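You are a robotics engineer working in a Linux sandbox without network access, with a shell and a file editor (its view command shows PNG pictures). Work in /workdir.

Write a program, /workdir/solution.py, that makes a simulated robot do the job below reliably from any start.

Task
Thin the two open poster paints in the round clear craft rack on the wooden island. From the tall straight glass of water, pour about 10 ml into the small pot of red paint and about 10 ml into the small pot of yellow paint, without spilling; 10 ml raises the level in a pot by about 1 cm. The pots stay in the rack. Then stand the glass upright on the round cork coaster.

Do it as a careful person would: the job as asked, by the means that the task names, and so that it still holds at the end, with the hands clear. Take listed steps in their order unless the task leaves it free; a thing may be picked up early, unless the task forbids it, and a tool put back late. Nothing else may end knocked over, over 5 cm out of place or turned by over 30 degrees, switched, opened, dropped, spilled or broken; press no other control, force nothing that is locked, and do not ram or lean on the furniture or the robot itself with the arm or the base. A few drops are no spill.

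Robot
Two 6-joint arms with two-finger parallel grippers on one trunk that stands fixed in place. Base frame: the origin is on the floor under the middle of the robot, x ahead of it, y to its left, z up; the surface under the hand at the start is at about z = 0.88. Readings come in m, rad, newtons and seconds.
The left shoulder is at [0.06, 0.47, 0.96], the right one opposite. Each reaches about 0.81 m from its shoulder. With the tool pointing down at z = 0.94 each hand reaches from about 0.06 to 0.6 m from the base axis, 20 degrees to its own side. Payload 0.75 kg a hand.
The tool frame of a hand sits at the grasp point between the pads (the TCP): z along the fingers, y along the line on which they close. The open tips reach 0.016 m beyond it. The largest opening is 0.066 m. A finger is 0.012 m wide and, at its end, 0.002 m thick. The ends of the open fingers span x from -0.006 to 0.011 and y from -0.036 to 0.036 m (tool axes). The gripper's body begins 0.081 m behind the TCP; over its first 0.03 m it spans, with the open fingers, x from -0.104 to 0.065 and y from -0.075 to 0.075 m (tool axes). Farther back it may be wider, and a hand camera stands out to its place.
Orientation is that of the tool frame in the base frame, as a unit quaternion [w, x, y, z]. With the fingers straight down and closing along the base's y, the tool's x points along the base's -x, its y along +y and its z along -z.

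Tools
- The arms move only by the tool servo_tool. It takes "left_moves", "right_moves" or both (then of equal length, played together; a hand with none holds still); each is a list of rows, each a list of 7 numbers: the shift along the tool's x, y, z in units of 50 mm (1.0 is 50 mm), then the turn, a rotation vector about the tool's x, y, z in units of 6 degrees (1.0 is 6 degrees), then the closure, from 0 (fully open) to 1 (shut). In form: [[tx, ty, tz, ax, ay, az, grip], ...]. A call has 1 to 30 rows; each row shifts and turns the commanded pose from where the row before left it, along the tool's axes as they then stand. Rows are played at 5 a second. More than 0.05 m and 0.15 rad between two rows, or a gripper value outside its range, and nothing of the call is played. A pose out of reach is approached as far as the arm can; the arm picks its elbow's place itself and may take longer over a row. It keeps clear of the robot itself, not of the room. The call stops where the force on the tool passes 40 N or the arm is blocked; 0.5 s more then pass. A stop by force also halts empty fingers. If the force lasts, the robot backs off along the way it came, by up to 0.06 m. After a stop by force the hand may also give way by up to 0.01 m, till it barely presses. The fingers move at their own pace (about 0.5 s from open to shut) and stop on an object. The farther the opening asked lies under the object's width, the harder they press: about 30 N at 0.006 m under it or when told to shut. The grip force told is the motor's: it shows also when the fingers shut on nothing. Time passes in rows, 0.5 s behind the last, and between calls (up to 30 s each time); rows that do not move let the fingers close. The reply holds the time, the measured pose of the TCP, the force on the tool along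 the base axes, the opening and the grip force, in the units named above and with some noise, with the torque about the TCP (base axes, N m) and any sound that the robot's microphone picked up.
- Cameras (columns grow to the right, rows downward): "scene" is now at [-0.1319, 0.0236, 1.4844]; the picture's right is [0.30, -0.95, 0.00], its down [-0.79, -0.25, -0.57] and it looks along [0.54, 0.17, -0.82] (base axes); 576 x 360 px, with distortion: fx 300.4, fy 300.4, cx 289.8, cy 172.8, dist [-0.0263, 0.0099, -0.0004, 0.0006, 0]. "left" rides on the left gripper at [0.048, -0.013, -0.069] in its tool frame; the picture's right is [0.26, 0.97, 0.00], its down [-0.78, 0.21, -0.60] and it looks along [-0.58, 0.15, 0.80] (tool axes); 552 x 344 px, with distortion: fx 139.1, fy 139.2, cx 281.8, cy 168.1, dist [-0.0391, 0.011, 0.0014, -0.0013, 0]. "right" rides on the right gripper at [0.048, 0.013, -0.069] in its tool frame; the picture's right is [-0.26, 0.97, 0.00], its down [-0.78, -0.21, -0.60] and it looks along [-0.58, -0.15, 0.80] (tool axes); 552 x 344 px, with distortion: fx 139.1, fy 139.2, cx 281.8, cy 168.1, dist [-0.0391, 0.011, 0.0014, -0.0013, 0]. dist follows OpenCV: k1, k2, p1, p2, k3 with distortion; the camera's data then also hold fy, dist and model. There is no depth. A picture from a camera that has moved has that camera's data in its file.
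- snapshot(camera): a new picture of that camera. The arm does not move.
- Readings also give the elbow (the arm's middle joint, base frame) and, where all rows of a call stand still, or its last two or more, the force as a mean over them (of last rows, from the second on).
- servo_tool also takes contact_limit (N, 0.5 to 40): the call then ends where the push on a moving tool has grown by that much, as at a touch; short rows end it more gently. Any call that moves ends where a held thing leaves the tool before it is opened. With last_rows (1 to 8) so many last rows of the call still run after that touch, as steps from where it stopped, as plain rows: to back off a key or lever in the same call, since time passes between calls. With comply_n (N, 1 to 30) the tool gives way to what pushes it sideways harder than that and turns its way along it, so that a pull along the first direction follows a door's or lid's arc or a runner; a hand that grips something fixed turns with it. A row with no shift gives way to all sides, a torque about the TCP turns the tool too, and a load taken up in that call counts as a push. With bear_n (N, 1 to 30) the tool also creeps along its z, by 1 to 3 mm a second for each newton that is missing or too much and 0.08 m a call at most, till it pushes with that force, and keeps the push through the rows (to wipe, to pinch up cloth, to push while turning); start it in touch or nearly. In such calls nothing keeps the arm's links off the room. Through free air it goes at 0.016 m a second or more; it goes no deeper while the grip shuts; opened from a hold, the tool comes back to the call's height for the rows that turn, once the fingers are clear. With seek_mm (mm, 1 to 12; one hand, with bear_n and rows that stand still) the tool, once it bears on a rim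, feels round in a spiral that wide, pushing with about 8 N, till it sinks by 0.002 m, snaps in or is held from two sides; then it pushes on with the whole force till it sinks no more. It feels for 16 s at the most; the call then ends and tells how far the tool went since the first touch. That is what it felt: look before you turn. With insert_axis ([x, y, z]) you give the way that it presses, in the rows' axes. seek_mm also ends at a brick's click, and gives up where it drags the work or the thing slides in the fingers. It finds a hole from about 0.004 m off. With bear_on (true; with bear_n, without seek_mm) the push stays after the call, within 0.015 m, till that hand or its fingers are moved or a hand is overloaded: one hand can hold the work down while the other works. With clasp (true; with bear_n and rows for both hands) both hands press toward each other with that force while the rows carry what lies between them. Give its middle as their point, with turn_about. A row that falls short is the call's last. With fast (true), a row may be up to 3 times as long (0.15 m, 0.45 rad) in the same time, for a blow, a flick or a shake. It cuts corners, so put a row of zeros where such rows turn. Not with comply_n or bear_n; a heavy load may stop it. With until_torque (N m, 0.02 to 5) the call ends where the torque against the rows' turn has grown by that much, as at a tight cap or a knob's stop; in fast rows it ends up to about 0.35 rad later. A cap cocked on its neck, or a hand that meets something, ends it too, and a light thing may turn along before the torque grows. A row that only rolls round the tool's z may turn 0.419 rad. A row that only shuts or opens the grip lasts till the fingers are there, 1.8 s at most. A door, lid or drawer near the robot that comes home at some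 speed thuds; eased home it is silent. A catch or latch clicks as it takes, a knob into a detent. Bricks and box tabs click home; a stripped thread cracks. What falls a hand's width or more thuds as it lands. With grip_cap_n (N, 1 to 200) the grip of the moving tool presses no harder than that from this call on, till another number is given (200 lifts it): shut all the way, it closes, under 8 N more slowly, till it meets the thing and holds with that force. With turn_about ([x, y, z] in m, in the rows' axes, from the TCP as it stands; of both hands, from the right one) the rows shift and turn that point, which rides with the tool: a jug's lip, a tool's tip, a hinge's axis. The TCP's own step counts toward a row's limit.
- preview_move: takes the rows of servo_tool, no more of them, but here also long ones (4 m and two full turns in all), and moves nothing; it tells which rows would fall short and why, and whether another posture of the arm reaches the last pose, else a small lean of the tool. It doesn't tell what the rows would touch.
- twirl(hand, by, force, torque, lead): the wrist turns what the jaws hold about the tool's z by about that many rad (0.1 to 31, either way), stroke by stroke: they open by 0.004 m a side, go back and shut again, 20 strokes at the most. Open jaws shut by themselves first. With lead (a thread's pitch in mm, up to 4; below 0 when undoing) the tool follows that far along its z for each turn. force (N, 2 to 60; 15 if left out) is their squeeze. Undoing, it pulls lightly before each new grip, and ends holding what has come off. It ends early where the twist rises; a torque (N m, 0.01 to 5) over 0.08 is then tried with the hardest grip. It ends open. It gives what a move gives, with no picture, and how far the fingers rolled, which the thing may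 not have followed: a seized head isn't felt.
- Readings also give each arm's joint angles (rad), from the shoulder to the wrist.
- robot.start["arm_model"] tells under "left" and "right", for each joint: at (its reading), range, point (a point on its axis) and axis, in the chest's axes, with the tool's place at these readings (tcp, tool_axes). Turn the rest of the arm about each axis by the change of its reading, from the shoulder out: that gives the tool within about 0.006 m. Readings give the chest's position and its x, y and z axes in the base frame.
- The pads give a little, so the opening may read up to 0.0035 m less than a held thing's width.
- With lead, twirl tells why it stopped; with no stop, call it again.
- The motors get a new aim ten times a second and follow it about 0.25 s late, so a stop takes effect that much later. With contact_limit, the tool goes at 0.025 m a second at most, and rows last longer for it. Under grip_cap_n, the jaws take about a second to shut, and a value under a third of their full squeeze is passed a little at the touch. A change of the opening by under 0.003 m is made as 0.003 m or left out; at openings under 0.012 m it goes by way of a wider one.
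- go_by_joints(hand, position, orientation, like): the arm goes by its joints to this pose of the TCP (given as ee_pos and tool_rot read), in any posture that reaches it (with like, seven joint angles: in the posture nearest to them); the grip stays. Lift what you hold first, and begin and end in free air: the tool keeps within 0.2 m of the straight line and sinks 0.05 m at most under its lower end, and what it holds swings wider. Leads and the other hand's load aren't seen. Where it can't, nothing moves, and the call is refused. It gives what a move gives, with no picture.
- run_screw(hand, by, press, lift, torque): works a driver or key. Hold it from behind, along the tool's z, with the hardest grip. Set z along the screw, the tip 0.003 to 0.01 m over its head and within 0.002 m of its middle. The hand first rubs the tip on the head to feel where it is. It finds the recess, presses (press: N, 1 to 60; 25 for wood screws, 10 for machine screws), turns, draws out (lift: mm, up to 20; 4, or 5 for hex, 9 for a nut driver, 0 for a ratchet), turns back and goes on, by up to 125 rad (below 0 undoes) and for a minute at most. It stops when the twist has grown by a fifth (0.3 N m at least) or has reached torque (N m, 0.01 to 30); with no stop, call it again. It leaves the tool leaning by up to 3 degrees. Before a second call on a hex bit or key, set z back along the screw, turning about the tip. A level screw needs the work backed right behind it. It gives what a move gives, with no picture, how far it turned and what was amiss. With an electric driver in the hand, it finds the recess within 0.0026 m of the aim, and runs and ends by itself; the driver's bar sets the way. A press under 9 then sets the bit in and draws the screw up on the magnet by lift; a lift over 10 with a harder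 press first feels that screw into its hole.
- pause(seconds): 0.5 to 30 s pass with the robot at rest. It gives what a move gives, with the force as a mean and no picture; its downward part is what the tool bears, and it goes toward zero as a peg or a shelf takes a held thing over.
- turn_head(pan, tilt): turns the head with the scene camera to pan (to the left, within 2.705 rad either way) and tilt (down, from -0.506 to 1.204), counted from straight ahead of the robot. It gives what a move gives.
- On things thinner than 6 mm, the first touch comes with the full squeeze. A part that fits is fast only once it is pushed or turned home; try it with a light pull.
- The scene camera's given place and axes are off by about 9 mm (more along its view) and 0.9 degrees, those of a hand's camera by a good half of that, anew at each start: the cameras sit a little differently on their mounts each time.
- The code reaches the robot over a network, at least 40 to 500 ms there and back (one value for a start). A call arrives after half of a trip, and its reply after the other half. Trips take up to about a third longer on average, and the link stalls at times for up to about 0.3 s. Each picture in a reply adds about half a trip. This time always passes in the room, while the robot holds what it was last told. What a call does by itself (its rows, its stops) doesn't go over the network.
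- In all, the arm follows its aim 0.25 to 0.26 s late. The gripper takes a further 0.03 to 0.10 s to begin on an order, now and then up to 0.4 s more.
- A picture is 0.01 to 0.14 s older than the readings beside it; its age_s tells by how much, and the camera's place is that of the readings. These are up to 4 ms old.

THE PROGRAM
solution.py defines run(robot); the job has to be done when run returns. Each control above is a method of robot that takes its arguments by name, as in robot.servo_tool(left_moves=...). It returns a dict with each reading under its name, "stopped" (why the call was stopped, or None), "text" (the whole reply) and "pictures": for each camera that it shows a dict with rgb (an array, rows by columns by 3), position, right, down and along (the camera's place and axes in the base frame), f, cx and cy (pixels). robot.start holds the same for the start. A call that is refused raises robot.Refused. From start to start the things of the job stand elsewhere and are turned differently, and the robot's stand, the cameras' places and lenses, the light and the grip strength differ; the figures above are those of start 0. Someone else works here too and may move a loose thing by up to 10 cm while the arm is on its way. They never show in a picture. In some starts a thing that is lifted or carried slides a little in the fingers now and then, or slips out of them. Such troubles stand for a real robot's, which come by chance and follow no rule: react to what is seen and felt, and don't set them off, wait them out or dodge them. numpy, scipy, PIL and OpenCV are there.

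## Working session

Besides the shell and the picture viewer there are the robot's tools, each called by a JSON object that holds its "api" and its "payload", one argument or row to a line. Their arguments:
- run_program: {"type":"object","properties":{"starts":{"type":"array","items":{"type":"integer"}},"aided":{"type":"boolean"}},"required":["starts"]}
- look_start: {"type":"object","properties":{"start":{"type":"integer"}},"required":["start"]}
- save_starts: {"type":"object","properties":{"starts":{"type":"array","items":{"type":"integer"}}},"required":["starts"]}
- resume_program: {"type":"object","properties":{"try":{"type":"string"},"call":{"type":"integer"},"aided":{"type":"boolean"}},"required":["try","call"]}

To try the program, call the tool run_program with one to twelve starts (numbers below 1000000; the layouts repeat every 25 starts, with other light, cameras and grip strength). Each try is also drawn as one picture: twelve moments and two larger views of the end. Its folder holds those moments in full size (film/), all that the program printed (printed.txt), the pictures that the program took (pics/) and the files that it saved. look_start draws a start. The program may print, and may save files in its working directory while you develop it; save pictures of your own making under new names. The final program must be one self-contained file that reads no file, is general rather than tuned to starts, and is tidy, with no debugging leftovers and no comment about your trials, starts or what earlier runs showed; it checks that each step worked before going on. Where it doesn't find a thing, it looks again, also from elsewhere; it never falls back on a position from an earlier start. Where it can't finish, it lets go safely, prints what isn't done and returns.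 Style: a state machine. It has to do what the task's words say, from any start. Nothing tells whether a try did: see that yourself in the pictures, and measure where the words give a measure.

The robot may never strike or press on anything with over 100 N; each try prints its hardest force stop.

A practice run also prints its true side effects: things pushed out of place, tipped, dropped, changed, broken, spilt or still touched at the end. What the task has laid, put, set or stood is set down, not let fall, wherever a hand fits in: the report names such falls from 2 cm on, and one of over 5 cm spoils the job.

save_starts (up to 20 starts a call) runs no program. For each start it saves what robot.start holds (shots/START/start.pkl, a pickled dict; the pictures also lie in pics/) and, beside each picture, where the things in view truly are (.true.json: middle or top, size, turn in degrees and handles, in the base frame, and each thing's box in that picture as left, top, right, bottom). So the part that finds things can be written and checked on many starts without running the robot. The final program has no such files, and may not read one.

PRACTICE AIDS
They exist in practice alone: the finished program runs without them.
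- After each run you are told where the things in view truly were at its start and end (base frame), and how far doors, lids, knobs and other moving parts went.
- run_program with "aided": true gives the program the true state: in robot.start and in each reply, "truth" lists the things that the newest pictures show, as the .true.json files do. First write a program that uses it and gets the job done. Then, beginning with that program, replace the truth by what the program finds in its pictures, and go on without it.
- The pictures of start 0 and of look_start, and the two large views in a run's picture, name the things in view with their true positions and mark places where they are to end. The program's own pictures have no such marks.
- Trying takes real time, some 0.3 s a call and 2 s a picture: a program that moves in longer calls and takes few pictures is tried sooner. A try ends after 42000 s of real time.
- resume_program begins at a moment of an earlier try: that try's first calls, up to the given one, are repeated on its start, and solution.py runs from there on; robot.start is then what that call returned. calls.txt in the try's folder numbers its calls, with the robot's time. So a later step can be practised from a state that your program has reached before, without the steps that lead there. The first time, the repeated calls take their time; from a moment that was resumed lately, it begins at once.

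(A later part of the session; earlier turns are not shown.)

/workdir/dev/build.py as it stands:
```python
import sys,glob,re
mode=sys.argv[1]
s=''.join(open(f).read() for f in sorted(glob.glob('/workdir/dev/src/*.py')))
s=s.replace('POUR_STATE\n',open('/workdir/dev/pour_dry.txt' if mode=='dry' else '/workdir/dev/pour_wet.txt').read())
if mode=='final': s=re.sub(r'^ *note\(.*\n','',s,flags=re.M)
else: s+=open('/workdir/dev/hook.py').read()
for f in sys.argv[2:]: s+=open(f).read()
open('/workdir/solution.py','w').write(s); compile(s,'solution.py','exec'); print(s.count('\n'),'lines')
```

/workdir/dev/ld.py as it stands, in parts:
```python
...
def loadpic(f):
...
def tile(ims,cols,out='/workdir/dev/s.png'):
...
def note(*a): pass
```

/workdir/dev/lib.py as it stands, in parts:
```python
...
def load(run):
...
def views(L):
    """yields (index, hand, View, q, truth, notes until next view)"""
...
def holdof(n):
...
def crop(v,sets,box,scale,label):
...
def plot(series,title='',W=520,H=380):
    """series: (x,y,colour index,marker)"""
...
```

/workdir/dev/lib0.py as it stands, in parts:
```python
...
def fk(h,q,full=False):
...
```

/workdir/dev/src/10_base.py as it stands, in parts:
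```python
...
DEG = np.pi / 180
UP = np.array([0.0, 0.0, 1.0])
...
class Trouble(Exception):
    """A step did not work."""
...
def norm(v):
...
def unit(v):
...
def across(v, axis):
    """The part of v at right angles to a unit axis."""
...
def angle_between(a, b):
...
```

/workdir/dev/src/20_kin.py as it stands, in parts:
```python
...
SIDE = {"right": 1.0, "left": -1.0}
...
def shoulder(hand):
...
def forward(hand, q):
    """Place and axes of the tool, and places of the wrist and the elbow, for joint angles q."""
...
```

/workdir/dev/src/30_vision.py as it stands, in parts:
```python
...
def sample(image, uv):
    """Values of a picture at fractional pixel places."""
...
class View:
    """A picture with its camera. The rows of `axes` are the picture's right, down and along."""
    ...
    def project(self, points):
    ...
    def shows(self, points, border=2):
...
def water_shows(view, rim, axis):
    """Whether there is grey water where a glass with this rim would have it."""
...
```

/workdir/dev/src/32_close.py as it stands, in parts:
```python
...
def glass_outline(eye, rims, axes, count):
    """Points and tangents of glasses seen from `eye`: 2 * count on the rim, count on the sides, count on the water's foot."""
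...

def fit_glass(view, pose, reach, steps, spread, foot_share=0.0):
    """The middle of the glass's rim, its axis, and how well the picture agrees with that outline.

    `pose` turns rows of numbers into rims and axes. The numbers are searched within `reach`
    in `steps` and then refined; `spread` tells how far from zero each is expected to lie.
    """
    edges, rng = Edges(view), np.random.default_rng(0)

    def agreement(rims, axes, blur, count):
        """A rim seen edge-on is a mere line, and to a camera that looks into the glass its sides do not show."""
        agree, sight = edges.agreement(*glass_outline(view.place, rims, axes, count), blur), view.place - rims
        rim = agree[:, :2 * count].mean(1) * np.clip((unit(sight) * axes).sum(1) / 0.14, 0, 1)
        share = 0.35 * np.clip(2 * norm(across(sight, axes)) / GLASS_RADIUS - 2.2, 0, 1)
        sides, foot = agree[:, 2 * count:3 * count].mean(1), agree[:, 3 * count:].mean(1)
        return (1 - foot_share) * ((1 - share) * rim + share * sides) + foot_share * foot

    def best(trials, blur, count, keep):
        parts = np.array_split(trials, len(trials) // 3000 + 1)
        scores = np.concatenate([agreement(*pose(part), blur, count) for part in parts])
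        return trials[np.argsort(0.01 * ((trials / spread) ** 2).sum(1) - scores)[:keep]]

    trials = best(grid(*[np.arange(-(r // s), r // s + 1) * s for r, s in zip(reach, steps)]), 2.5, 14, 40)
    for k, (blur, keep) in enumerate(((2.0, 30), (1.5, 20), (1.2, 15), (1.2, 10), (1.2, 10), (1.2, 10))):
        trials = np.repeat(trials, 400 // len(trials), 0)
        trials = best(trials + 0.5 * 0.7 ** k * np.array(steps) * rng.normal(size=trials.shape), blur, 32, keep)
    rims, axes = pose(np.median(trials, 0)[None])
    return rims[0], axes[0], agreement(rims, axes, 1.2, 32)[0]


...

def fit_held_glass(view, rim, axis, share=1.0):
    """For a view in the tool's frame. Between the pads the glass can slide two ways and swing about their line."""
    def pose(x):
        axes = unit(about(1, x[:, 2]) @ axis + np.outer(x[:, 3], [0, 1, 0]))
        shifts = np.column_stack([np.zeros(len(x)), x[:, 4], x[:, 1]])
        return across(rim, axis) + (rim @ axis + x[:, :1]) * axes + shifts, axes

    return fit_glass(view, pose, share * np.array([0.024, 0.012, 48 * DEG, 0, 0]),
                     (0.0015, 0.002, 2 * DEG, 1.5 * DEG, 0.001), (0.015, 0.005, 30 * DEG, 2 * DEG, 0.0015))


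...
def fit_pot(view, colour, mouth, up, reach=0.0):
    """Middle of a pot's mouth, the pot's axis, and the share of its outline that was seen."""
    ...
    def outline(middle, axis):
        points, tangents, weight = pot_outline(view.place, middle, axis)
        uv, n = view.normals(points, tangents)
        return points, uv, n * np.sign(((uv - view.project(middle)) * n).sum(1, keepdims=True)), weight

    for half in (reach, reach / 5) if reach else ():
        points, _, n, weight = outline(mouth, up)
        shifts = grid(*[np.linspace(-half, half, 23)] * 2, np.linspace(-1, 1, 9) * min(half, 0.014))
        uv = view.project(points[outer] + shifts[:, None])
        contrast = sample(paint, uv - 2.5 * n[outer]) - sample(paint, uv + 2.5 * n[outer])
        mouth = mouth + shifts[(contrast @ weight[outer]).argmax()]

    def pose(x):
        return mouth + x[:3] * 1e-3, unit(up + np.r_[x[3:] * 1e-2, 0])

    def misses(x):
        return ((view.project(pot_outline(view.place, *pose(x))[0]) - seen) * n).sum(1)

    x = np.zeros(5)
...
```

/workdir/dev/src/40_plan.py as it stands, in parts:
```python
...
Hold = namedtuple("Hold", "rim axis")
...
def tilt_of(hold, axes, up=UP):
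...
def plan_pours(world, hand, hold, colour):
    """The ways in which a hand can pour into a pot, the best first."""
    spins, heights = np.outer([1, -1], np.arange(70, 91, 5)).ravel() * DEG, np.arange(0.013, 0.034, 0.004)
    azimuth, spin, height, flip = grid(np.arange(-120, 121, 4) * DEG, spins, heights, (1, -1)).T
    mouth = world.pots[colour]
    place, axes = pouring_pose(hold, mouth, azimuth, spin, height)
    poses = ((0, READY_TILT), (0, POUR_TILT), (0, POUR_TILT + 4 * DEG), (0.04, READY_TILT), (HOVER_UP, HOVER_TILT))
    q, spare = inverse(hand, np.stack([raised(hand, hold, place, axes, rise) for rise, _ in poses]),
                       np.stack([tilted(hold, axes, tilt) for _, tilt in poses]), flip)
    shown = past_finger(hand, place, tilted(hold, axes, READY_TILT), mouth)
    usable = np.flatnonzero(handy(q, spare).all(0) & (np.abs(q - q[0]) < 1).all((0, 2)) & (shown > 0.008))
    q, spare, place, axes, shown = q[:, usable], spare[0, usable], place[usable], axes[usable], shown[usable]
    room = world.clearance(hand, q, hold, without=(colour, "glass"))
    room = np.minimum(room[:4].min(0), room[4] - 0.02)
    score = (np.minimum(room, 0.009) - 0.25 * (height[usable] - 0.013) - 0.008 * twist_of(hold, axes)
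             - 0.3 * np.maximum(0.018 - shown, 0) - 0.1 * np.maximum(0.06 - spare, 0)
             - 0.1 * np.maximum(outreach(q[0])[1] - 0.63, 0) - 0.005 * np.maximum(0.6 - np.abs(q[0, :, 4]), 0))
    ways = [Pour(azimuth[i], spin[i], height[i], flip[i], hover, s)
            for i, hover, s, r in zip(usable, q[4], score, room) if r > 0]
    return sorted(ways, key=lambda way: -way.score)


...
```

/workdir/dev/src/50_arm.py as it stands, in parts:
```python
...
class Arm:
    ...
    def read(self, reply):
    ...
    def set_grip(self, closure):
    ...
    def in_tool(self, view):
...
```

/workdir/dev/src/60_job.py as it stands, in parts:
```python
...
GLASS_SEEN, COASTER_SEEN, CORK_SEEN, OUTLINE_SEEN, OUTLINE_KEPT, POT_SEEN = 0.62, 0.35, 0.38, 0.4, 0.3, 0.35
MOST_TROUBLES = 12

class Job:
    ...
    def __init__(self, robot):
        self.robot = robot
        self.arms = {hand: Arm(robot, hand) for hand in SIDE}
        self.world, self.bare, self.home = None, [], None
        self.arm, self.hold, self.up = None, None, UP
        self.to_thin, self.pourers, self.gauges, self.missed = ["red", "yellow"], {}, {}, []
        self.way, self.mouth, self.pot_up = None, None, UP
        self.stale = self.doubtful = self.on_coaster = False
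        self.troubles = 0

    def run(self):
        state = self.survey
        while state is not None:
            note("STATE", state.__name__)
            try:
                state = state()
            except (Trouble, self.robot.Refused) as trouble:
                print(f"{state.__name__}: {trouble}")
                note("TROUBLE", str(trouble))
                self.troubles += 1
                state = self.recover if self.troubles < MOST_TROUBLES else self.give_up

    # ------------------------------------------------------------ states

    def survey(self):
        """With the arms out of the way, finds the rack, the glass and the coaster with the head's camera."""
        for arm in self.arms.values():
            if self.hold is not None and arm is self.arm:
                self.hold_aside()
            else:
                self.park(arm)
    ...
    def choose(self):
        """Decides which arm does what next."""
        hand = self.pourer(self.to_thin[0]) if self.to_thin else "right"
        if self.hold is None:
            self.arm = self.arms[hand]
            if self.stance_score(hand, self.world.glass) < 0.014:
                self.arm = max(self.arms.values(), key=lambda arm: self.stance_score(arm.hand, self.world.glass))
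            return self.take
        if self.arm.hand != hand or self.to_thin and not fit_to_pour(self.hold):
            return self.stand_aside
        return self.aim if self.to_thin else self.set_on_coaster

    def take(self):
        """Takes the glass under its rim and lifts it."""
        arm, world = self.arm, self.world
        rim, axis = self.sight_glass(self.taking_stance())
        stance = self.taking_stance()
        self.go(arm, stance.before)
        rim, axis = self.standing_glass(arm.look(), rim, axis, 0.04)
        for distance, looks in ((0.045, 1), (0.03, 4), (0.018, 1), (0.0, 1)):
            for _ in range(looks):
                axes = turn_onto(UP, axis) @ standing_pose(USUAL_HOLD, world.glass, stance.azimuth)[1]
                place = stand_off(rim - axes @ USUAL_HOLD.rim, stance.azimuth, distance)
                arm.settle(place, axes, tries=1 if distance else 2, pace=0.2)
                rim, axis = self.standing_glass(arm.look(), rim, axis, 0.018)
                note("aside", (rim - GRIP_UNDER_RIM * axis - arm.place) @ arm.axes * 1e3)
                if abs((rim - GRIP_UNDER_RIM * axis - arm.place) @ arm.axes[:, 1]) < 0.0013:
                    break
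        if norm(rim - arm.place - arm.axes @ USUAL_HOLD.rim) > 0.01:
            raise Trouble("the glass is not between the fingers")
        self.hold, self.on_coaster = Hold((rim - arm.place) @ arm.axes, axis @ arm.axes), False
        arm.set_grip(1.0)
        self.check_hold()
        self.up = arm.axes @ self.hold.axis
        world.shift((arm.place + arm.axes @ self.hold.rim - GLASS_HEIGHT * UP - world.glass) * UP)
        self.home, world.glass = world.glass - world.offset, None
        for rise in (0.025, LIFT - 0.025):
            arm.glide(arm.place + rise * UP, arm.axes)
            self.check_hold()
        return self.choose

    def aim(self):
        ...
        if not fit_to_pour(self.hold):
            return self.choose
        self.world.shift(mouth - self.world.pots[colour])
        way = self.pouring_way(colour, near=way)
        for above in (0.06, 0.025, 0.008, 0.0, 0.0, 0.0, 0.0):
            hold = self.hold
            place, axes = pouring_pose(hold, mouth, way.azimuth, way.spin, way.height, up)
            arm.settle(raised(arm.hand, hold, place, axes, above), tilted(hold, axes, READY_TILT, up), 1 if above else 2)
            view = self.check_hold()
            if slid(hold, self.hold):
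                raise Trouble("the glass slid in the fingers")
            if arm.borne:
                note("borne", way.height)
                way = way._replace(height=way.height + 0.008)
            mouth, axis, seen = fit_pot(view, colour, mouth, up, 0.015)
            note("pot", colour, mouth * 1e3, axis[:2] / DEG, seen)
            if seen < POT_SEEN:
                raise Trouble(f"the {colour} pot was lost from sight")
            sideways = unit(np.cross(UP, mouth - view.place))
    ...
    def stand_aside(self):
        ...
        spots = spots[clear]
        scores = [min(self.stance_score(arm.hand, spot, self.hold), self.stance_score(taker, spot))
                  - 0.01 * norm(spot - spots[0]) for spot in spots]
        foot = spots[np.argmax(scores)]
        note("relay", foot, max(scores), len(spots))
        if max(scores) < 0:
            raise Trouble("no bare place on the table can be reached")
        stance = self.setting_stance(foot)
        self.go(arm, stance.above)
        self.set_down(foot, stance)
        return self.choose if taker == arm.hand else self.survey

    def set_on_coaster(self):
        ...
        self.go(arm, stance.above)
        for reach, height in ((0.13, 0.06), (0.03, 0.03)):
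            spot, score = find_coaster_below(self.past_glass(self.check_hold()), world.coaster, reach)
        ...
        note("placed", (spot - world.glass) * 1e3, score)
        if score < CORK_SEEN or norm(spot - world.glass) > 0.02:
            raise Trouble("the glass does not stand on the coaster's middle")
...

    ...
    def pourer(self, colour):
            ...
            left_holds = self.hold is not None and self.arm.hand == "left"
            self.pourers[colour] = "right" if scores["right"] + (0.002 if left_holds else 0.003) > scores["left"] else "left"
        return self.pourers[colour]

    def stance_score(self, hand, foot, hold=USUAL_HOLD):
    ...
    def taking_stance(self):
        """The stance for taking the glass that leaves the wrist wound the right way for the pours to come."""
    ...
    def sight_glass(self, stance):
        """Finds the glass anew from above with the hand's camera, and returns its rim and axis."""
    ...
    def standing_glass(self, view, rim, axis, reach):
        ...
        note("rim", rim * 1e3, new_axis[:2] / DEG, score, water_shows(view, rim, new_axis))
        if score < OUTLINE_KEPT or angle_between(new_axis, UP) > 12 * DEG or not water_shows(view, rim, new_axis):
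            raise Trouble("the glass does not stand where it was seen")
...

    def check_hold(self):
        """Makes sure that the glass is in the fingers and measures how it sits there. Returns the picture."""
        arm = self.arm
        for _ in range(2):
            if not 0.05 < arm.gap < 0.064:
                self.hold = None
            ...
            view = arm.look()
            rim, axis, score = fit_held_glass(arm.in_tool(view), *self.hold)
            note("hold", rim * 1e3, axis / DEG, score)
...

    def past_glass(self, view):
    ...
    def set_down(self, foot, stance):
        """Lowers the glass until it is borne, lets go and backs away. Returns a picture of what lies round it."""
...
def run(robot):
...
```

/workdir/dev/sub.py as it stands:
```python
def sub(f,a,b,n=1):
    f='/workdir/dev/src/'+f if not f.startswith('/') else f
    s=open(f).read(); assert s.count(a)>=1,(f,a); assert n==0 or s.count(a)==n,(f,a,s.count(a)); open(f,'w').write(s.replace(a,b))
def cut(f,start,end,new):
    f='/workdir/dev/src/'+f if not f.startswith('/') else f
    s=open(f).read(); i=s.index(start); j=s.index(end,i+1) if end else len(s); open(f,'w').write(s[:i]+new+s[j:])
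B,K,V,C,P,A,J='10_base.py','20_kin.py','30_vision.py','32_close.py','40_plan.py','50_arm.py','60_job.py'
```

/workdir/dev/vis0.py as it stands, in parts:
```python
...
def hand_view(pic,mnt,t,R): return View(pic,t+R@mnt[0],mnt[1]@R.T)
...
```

```bash
cd /workdir; awk '{n=substr($3,2)+0} n>548' runs/018_start2/say.txt | grep -v -E " (play|route) " | cut -c1-150; grep -h placed runs/01[78]*/say.txt; python dev/show.py 018_start2 2 3.2 "(160,60,400,290)" 554 560 567 590
```

```text
 298.6 1210 #549 STATE set_on_coaster
 302.4 1216 #555 hold [ 37.183   0.565 -12.667] [ 55.717   1.205 -13.305] 0.574
 302.4 1216 #556 coaster [584.101 -78.555 894.534] 0.717
 305.9 1221 #561 hold [ 36.972   0.168 -12.28 ] [ 55.697   1.305 -13.378] 0.554
 305.9 1221 #562 coaster [587.851 -83.555 894.534] 0.729
 308.2 1224 #567 hold [ 37.043   0.164 -12.395] [ 55.616   1.588 -13.679] 0.533
 311.3 1228 #572 lower [-0.131  0.819 10.892] False
 312.5 1229 #575 lower [-0.549  0.487  4.697] False
 313.7 1230 #578 lower [ 0.186 -0.132  1.554] False
 314.9 1232 #581 lower [ 0.357 -0.381  2.198] False
 316.0 1233 #584 lower [ 0.788 -0.752  2.553] True
 322.0 1240 #591 rim [ 589.746 -110.52  1048.877] [ 1.297 -4.741] 0.457 True
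 322.0 1240 #592 placed [8.75 1.25 0.  ] 0.737
 322.0 1240 #593 STATE finish
 322.1  502 #584 placed [-1.25 -7.5   0.  ] 0.768
 236.6  377 #403 placed [-3.75 -2.5   0.  ] 0.785
 150.2  241 #266 placed [ 2.5 -2.5  0. ] 0.773
 203.9  617 #335 placed [1.25 2.5  0.  ] 0.765
 337.1  475 #509 placed [-3.75 -1.25  0.  ] 0.667
 322.0 1240 #592 placed [8.75 1.25 0.  ] 0.737
 402.2  688 #599 placed [1.25 5.   0.  ] 0.749
 305.1  604 #481 placed [-5.   -1.25  0.  ] 0.736
 277.3  426 #419 placed [ 2.5  -6.25  0.  ] 0.761
```

View /workdir/dev/s.png

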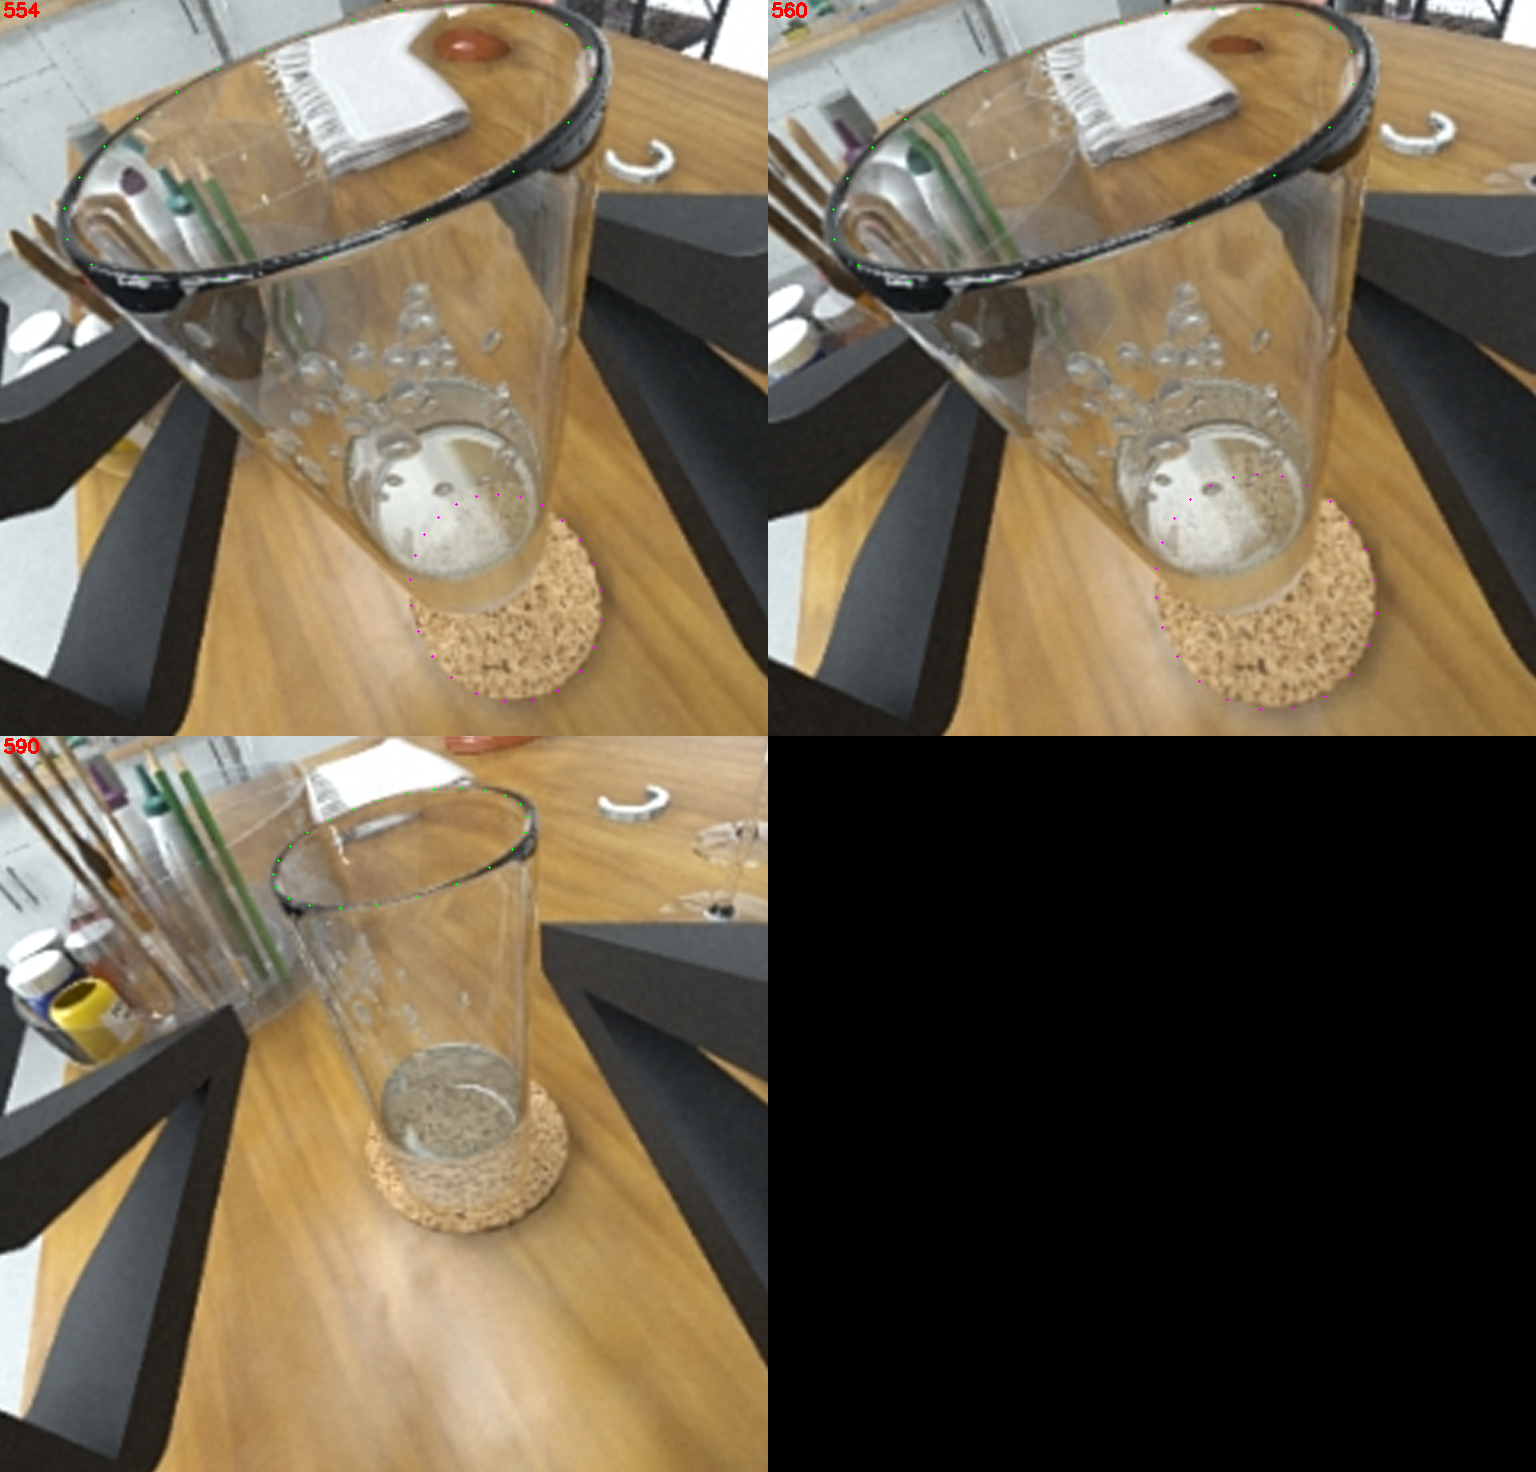

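```bash
cd /workdir; cat > /tmp/e.py <<'E'
exec(open('/workdir/dev/sub.py').read())
sub(C,"def fit_held_glass(view, rim, axis, share=1.0):","def fit_held_glass(view, rim, axis, foot_share):")
sub(C,"return fit_glass(view, pose, share * np.array([0.024, 0.012, 48 * DEG, 0, 0]),\n                     (0.0015, 0.002, 2 * DEG, 1.5 * DEG, 0.001), (0.015, 0.005, 30 * DEG, 2 * DEG, 0.0015))",
"return fit_glass(view, pose, (0.024, 0.012, 48 * DEG, 0, 0), (0.0015, 0.002, 2 * DEG, 1.5 * DEG, 0.001),\n                     (0.015, 0.005, 30 * DEG, 2 * DEG, 0.0015), foot_share)")
sub(C,"foot_share=0.0):","foot_share):")
E
python /tmp/e.py
cat > /tmp/t.py <<'E'
exec(open('/workdir/dev/lib.py').read())
from multiprocessing import Pool
Jb=[]
for r in ('018_start2','018_start3','018_start4','018_start12','018_start17','018_start24'):
    V=views(load(r)); k=[j for j,x in enumerate(V) if any(n[0]=='coaster' for n in x[5])][-1]
    for j in (k,k+1): Jb.append((r,)+V[j])
def f(j):
    r,i,h,v,q,T,N=j; p,R=forward(h,q)[:2]; tv=View(v.picture,(v.place-p)@R,v.axes@R); H=holdof([n for n in N if n[0]=='hold'][0]); s='%s %d'%(r,i); sets=[]
    for fs,c in ((0,(0,0,255)),(0.2,(0,255,0))):
        a=fit_held_glass(tv,*H,fs); s+=' | %s %s %.2f'%(a[0]*1e3,a[1]/DEG,a[2]); sets.append((glass_outline(tv.place,a[0][None],a[1][None],32)[0][0],c))
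    x,y=tv.project(a[0]-0.14*a[1]).astype(int)
    return s,crop(tv,sets,(x-45,y-45,x+45,y+45),4.4,r[4:])
with Pool(2) as p: R=p.map(f,Jb)
print('\n'.join(x[0] for x in R)); tile([x[1] for x in R],4)
E
python /tmp/t.py
```

```text
018_start2 560 | [ 36.9   0.1 -12.3] [ 55.7   1.4 -13.5] 0.55 | [ 37.1   0.8 -11. ] [ 55.4   1.7 -14.5] 0.50
018_start2 566 | [ 37.    0.2 -12.3] [ 55.6   1.8 -13.7] 0.53 | [ 36.7  -0.1 -12.5] [ 55.3   1.2 -14.8] 0.49
018_start3 437 | [ 37.3  -0.7 -10.3] [ 55.8   0.1 -12.9] 0.56 | [ 37.4   0.2 -11.8] [ 56.    0.4 -12.2] 0.50
018_start3 445 | [ 37.3  -0.5 -10.4] [ 55.7   0.7 -13.3] 0.57 | [ 37.3  -0.6 -10.1] [ 55.7   0.7 -13.6] 0.52
018_start4 390 | [ 30.2   0.6 -20.3] [ 55.2   1.1 -15.4] 0.63 | [ 30.3   0.7 -20.3] [ 55.3   1.3 -14.9] 0.60
018_start4 396 | [ 30.3   0.7 -20.3] [ 55.3   1.2 -15. ] 0.66 | [ 30.3   0.7 -20.4] [ 55.4   1.1 -14.7] 0.62
018_start12 307 | [ 31.7  -0.7 -19.7] [ 54.6  -0.4 -17.3] 0.59 | [ 31.6  -0.7 -19.5] [ 54.5   0.1 -17.7] 0.54
018_start12 315 | [ 31.5  -0.6 -19.5] [ 54.6  -0.3 -17.4] 0.59 | [ 31.6  -0.6 -19.7] [ 54.8  -0.2 -16.6] 0.52
018_start17 471 | [ 23.3   1.2 -20.3] [ 52.9   1.2 -22. ] 0.59 | [ 23.5   1.2 -20.3] [ 53.1   1.8 -21.4] 0.57
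018_start17 479 | [ 21.2   0.9 -21.3] [ 52.2   0.8 -23.5] 0.56 | [ 21.3   0.9 -21.3] [ 52.4   1.  -23.2] 0.54
018_start24 570 | [ 39.5   0.3 -15.8] [56.6 -0.2 -8.8] 0.64 | [ 39.5   0.3 -15.9] [56.6 -0.4 -8.7] 0.59
018_start24 576 | [ 39.5   0.3 -15.7] [56.6 -0.  -8.6] 0.63 | [ 39.5   0.3 -15.6] [56.6 -0.  -8.8] 0.56
```

View /workdir/dev/s.png

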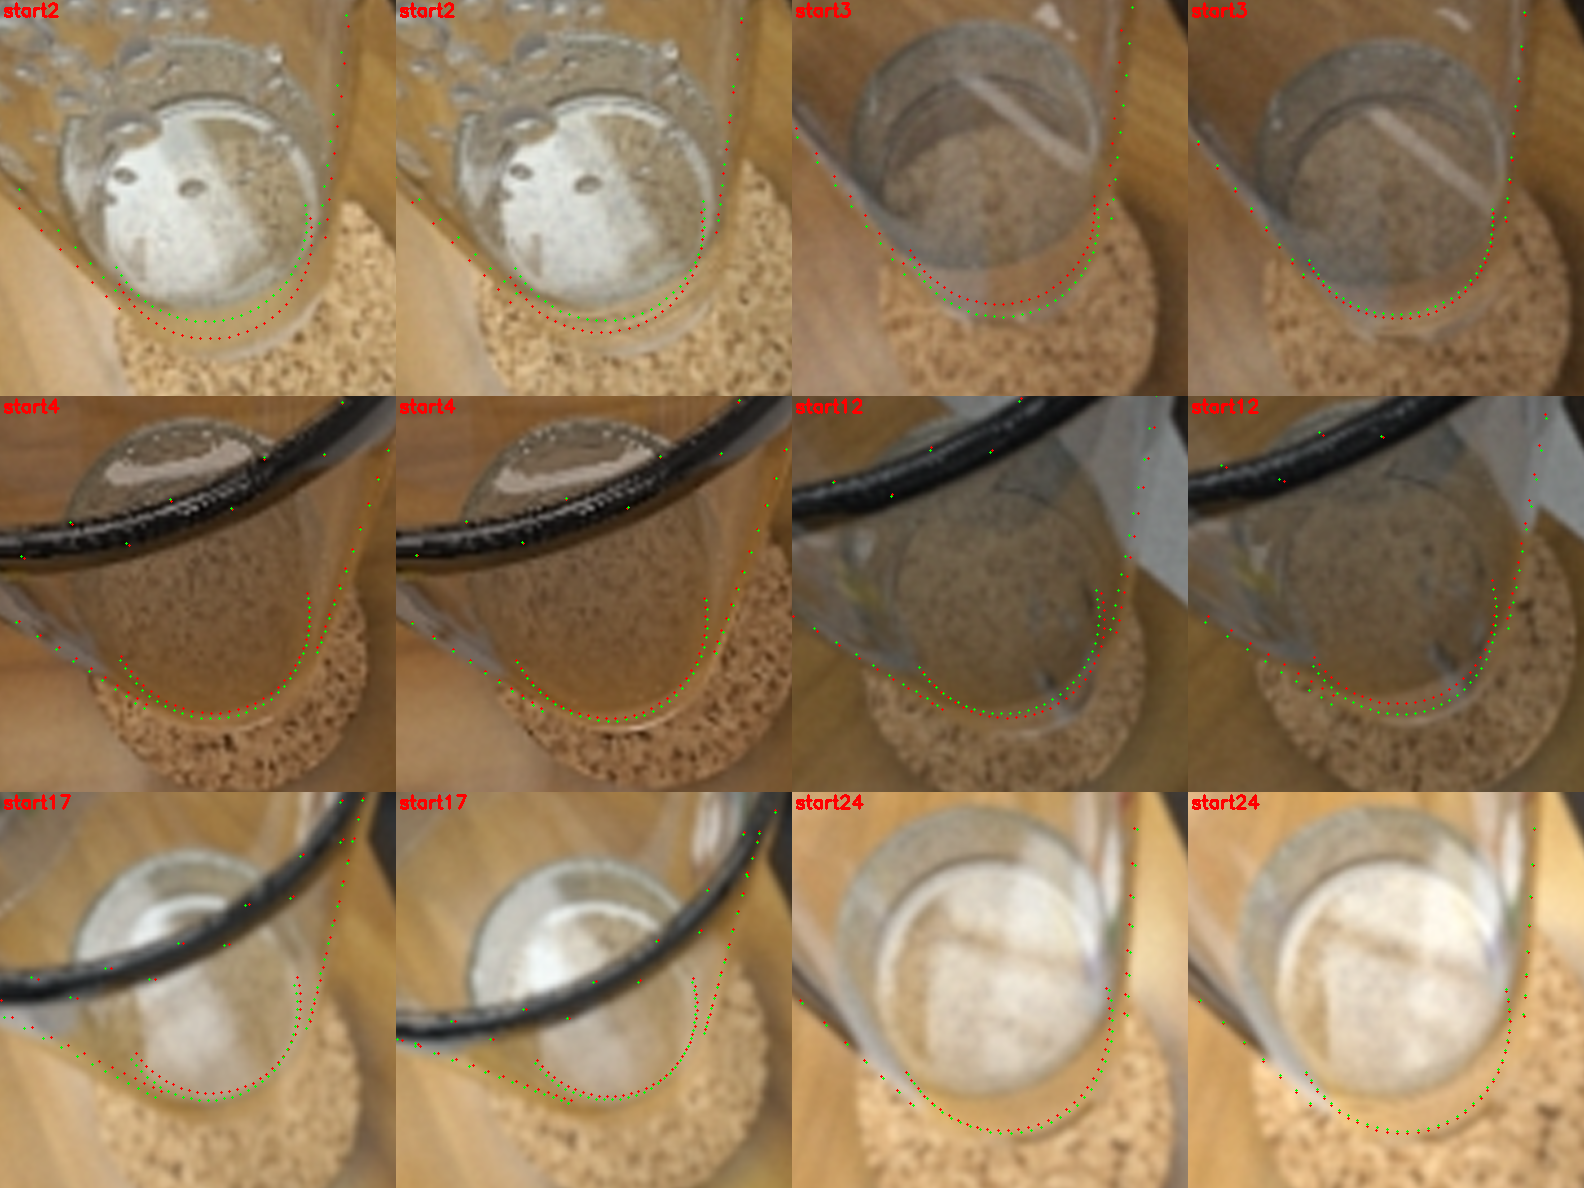

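```bash
cd /workdir; cat > /tmp/t.py <<'E'
exec(open('/workdir/dev/lib.py').read())
ims=[]
for r in ('017_start0','018_start4','018_start12','018_start17','018_start24','018_start3'):
    t=[];a=[];b=[];c=[];d=[];now=0
    for e in load(r):
        if len(e)==3 and isinstance(e[2],dict): now=e[2].get('t',now)
        if e[0]=='view': R=forward(e[1],e[4])[1]
        if e[0]=='note' and e[1][0]=='hold':
            h=holdof(e[1]); t.append(now); a.append(h.rim@h.axis*1e3); b.append(-np.arcsin(h.axis[2])/DEG); c.append(tilt_of(h,R)/DEG/2); d.append(across(h.rim,h.axis)[2]*1e3)
    ims.append(plot([(t,a,0,'+'),(t,b,1,'+'),(t,c,2,'v'),(t,d,3,'+')],r+' under rim(red) pitch(green) tilt/2(blue) depth(or)',W=780,H=330))
tile(ims,2)
E
python /tmp/t.py
```

```text
(no output)
```

View /workdir/dev/s.png

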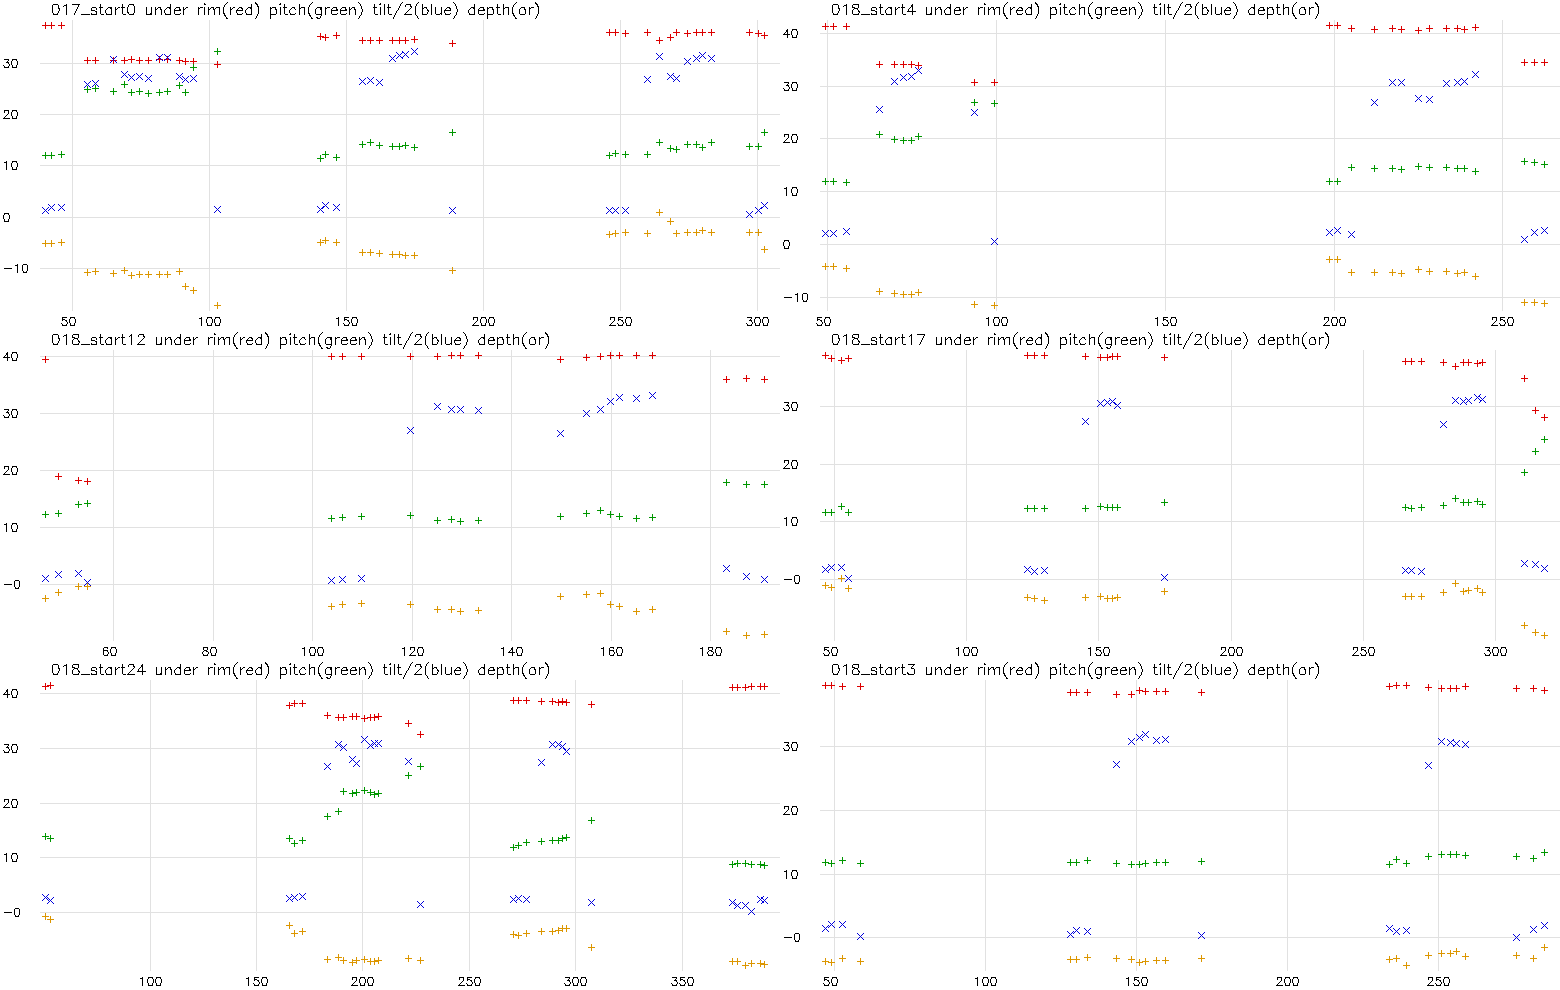

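```bash
cd /workdir; cat > /tmp/e.py <<'E'
exec(open('/workdir/dev/sub.py').read())
sub(C,"def fit_held_glass(view, rim, axis, foot_share):","def fit_held_glass(view, rim, axis):")
sub(C,"(0.015, 0.005, 30 * DEG, 2 * DEG, 0.0015), foot_share)","(0.015, 0.005, 30 * DEG, 2 * DEG, 0.0015), foot_share=0.0)")
sub(C,'''        uv = view.project(points[outer] + shifts[:, None])
        contrast = sample(paint, uv - 2.5 * n[outer]) - sample(paint, uv + 2.5 * n[outer])
''','''        trials = points[outer] + shifts[:, None]
        uv = view.project(trials)
        contrast = (sample(paint, uv - 2.5 * n[outer]) - sample(paint, uv + 2.5 * n[outer])) * view.shows(trials)
''')
sub(P,'''    """The ways in which a hand can pour into a pot, the best first."""
    spins, heights = np.outer([1, -1], np.arange(70, 91, 5)).ravel() * DEG, np.arange(0.013, 0.034, 0.004)''',
'''    """The ways in which a hand can pour into a pot, the best first. The camera, which sits off centre, is on the low side."""
    spins, heights = SIDE[hand] * np.arange(70, 91, 5) * DEG, np.arange(0.013, 0.034, 0.004)''')
sub(J,"MOST_TROUBLES = 12","MOST_TROUBLES, MOST_STEPS = 14, 150")
sub(J,"        self.troubles = 0\n","        self.troubles, self.relayed = 0, False\n")
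cut(J,"    def run(self):","    # ------------------------------------------------------------ states",'''    def run(self):
        state, steps = self.survey, 0
        while state is not None:
            note("STATE", state.__name__)
            steps += 1
            try:
                state = self.give_up if steps == MOST_STEPS else state()
            except (Trouble, self.robot.Refused) as trouble:
                print(f"{state.__name__}: {trouble}")
                note("TROUBLE", str(trouble))
                self.troubles += 1
                state = self.recover if self.troubles < MOST_TROUBLES else self.give_up

''')
sub(J,"if self.stance_score(hand, self.world.glass) < 0.014:","if self.stance_score(hand, self.world.glass) < (0.0 if self.relayed else 0.014):")
sub(J,"        arm, world = self.arm, self.world\n        rim, axis = self.sight_glass(self.taking_stance())\n","        arm, world = self.arm, self.world\n        if arm.grip:\n            arm.set_grip(0.0)\n        rim, axis = self.sight_glass(self.taking_stance())\n")
sub(J,"self.hold, self.on_coaster = Hold((rim - arm.place) @ arm.axes, axis @ arm.axes), False","self.hold = Hold((rim - arm.place) @ arm.axes, axis @ arm.axes)\n        self.on_coaster = self.relayed = False")
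sub(J,'''        scores = [min(self.stance_score(arm.hand, spot, self.hold), self.stance_score(taker, spot))
                  - 0.01 * norm(spot - spots[0]) for spot in spots]''',
'''        farther = spots + 0.03 * unit(across(spots - shoulder(taker), UP)) * (taker != arm.hand)
        scores = [min(self.stance_score(arm.hand, spot, self.hold), self.stance_score(taker, spot),
                      max(self.stance_score(taker, far), 0.01)) - 0.01 * norm(spot - spots[0])
                  for spot, far in zip(spots, farther)]''')
sub(J,'''        if max(scores) < 0:
            raise Trouble("no bare''','''        if max(scores) < 0:
            self.stale = True
            raise Trouble("no bare''')
sub(J,"        self.set_down(foot, stance)\n        return self.choose if","        self.set_down(foot, stance)\n        self.relayed = True\n        return self.choose if")
sub(J,"((0.13, 0.06), (0.03, 0.03)):","((0.13, 0.06), (0.03, 0.03), (0.02, 0.03)):")
sub(J,"norm(spot - world.glass) > 0.02:","norm(spot - world.glass) > 0.016:")
sub(J,"(0.002 if left_holds else 0.003)","(0.003 if left_holds else 0.004)")
sub(J,'''        if score < OUTLINE_KEPT or angle_between(new_axis, UP) > 12 * DEG or not water_shows(view, rim, new_axis):''',
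'''        if (score < (OUTLINE_KEPT if water_shows(view, rim, new_axis) else OUTLINE_SEEN)
                or angle_between(new_axis, UP) > 14 * DEG):''')
sub(J,'''        for _ in range(2):
            if not 0.05''','''        for sunk in (0.0, 0.03, 0.0):
            if not 0.05''')
sub(J,"fit_held_glass(arm.in_tool(view), *self.hold)","fit_held_glass(arm.in_tool(view), self.hold.rim - sunk * self.hold.axis, self.hold.axis)")
sub(J,"mouth, axis, seen = fit_pot(view, colour, mouth, up, 0.015)","mouth, axis, seen = fit_pot(self.past_glass(view), colour, mouth, up, 0.015)")
sub(J,"            view = self.check_hold()\n            for guess in","            view = self.past_glass(self.check_hold())\n            for guess in")
E
python /tmp/e.py; python dev/build.py dry
cat > /tmp/t.py <<'E'
exec(open('/workdir/dev/lib.py').read())
V=views(load('018_start1')); H0=holdof([n for x in V if x[0]==91 for n in x[5] if n[0]=='hold'][0])
for i,h,v,q,T,N in V:
    if i in (96,99):
        p,R=forward(h,q)[:2]; tv=View(v.picture,(v.place-p)@R,v.axes@R)
        a=fit_held_glass(tv,H0.rim-0.03*H0.axis,H0.axis); print(a[0]*1e3,a[1]/DEG,a[2])
F=pickle.load(open('dev/fr14.pkl','rb')); print(type(F),len(F),type(F[0]),[type(x) for x in F[0]] if not isinstance(F[0],dict) else F[0].keys())
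E
python /tmp/t.py; cat dev/an14b.py | head -40
```

```text
1449 lines
[ -0.2   0.8 -12.2] [56.5  0.8 -9.2] 0.6562586179750733
[ -0.3   0.7 -12.2] [56.6  0.6 -9.2] 0.6614447083311785
<class 'list'> 31 <class 'tuple'> [<class 'dict'>, <class 'numpy.ndarray'>, <class 'str'>]
exec(open('dev/lib0.py').read());exec(open('dev/vis0.py').read());exec(open('dev/lib1.py').read());exec(open('dev/vis1.py').read())
exec(open('dev/e12.py').read())
fr=pickle.load(open('dev/fr14.pkl','rb')); h='right'
P=np.array([0.3446,-0.0286,0.94]); ims=[]
for i,(pic,q,t) in enumerate(fr):
    if i<2 or i>26: continue
    v=hand_view(pic,mnt,*fk(h,q)); x=fit_pot(v,P,'yellow',wide=False)
    ax=unit([0.015,-0.035,1]); d=x[:3]-v.p; e1=unit(d-(d@ax)*ax); e2=np.cross(e1,ax)
    th=np.linspace(-1.3,1.3,240); dd=np.linspace(-0.004,0.030,272)
    X=x[:3]+0.018*(np.cos(th)[None,:,None]*e1+np.sin(th)[None,:,None]*e2)-dd[:,None,None]*ax
    uv=v.project(X).astype(np.float32); im=cv2.remap(pic['rgb'],uv[...,0],uv[...,1],cv2.INTER_CUBIC)[...,::-1].copy()
    for k in range(0,31,5): cv2.line(im,(0,int((k+4)*8)),(12,int((k+4)*8)),(255,255,255),1); cv2.line(im,(114,int((k+4)*8)),(120,int((k+4)*8)),(255,0,0),1)
    cv2.putText(im,'%d'%(i),(3,14),0,0.5,(255,0,255),2); ims.append(im)
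ims=ims[::2][:6]+ims[13:]
while len(ims)%6: ims.append(ims[0]*0)
cv2.imwrite('dev/s.png',np.vstack([np.hstack(ims[i:i+6]) for i in range(0,len(ims),6)]))
```

```bash
cd /workdir; cat > /tmp/x.py <<'E'
exec(open('dev/an14b.py').read())
out=[]
for i,(pic,q,t) in enumerate(fr):
    v=hand_view(pic,mnt,*fk(h,q)); out.append((pic,v.p,[getattr(v,a) for a in vars(v) if np.shape(getattr(v,a))==(3,3)][0],q,t))
pickle.dump(out,open('dev/fr14b.pkl','wb')); print([t for _,_,t in fr]); print(out[5][2],out[5][0]['right'])
E
python /tmp/x.py
```

```text
['', '', '', '', '', '', '', '', '', '', '', '', '', '', '', '', '', '', '', '', '', '', '', '', '', '', '', '', '', '', '']
[[ 0.1964 -0.4668 -0.8623]
 [-0.5728 -0.7683  0.2855]
 [-0.7958  0.4378 -0.4183]] [ 0.1927 -0.4638 -0.8647]
```

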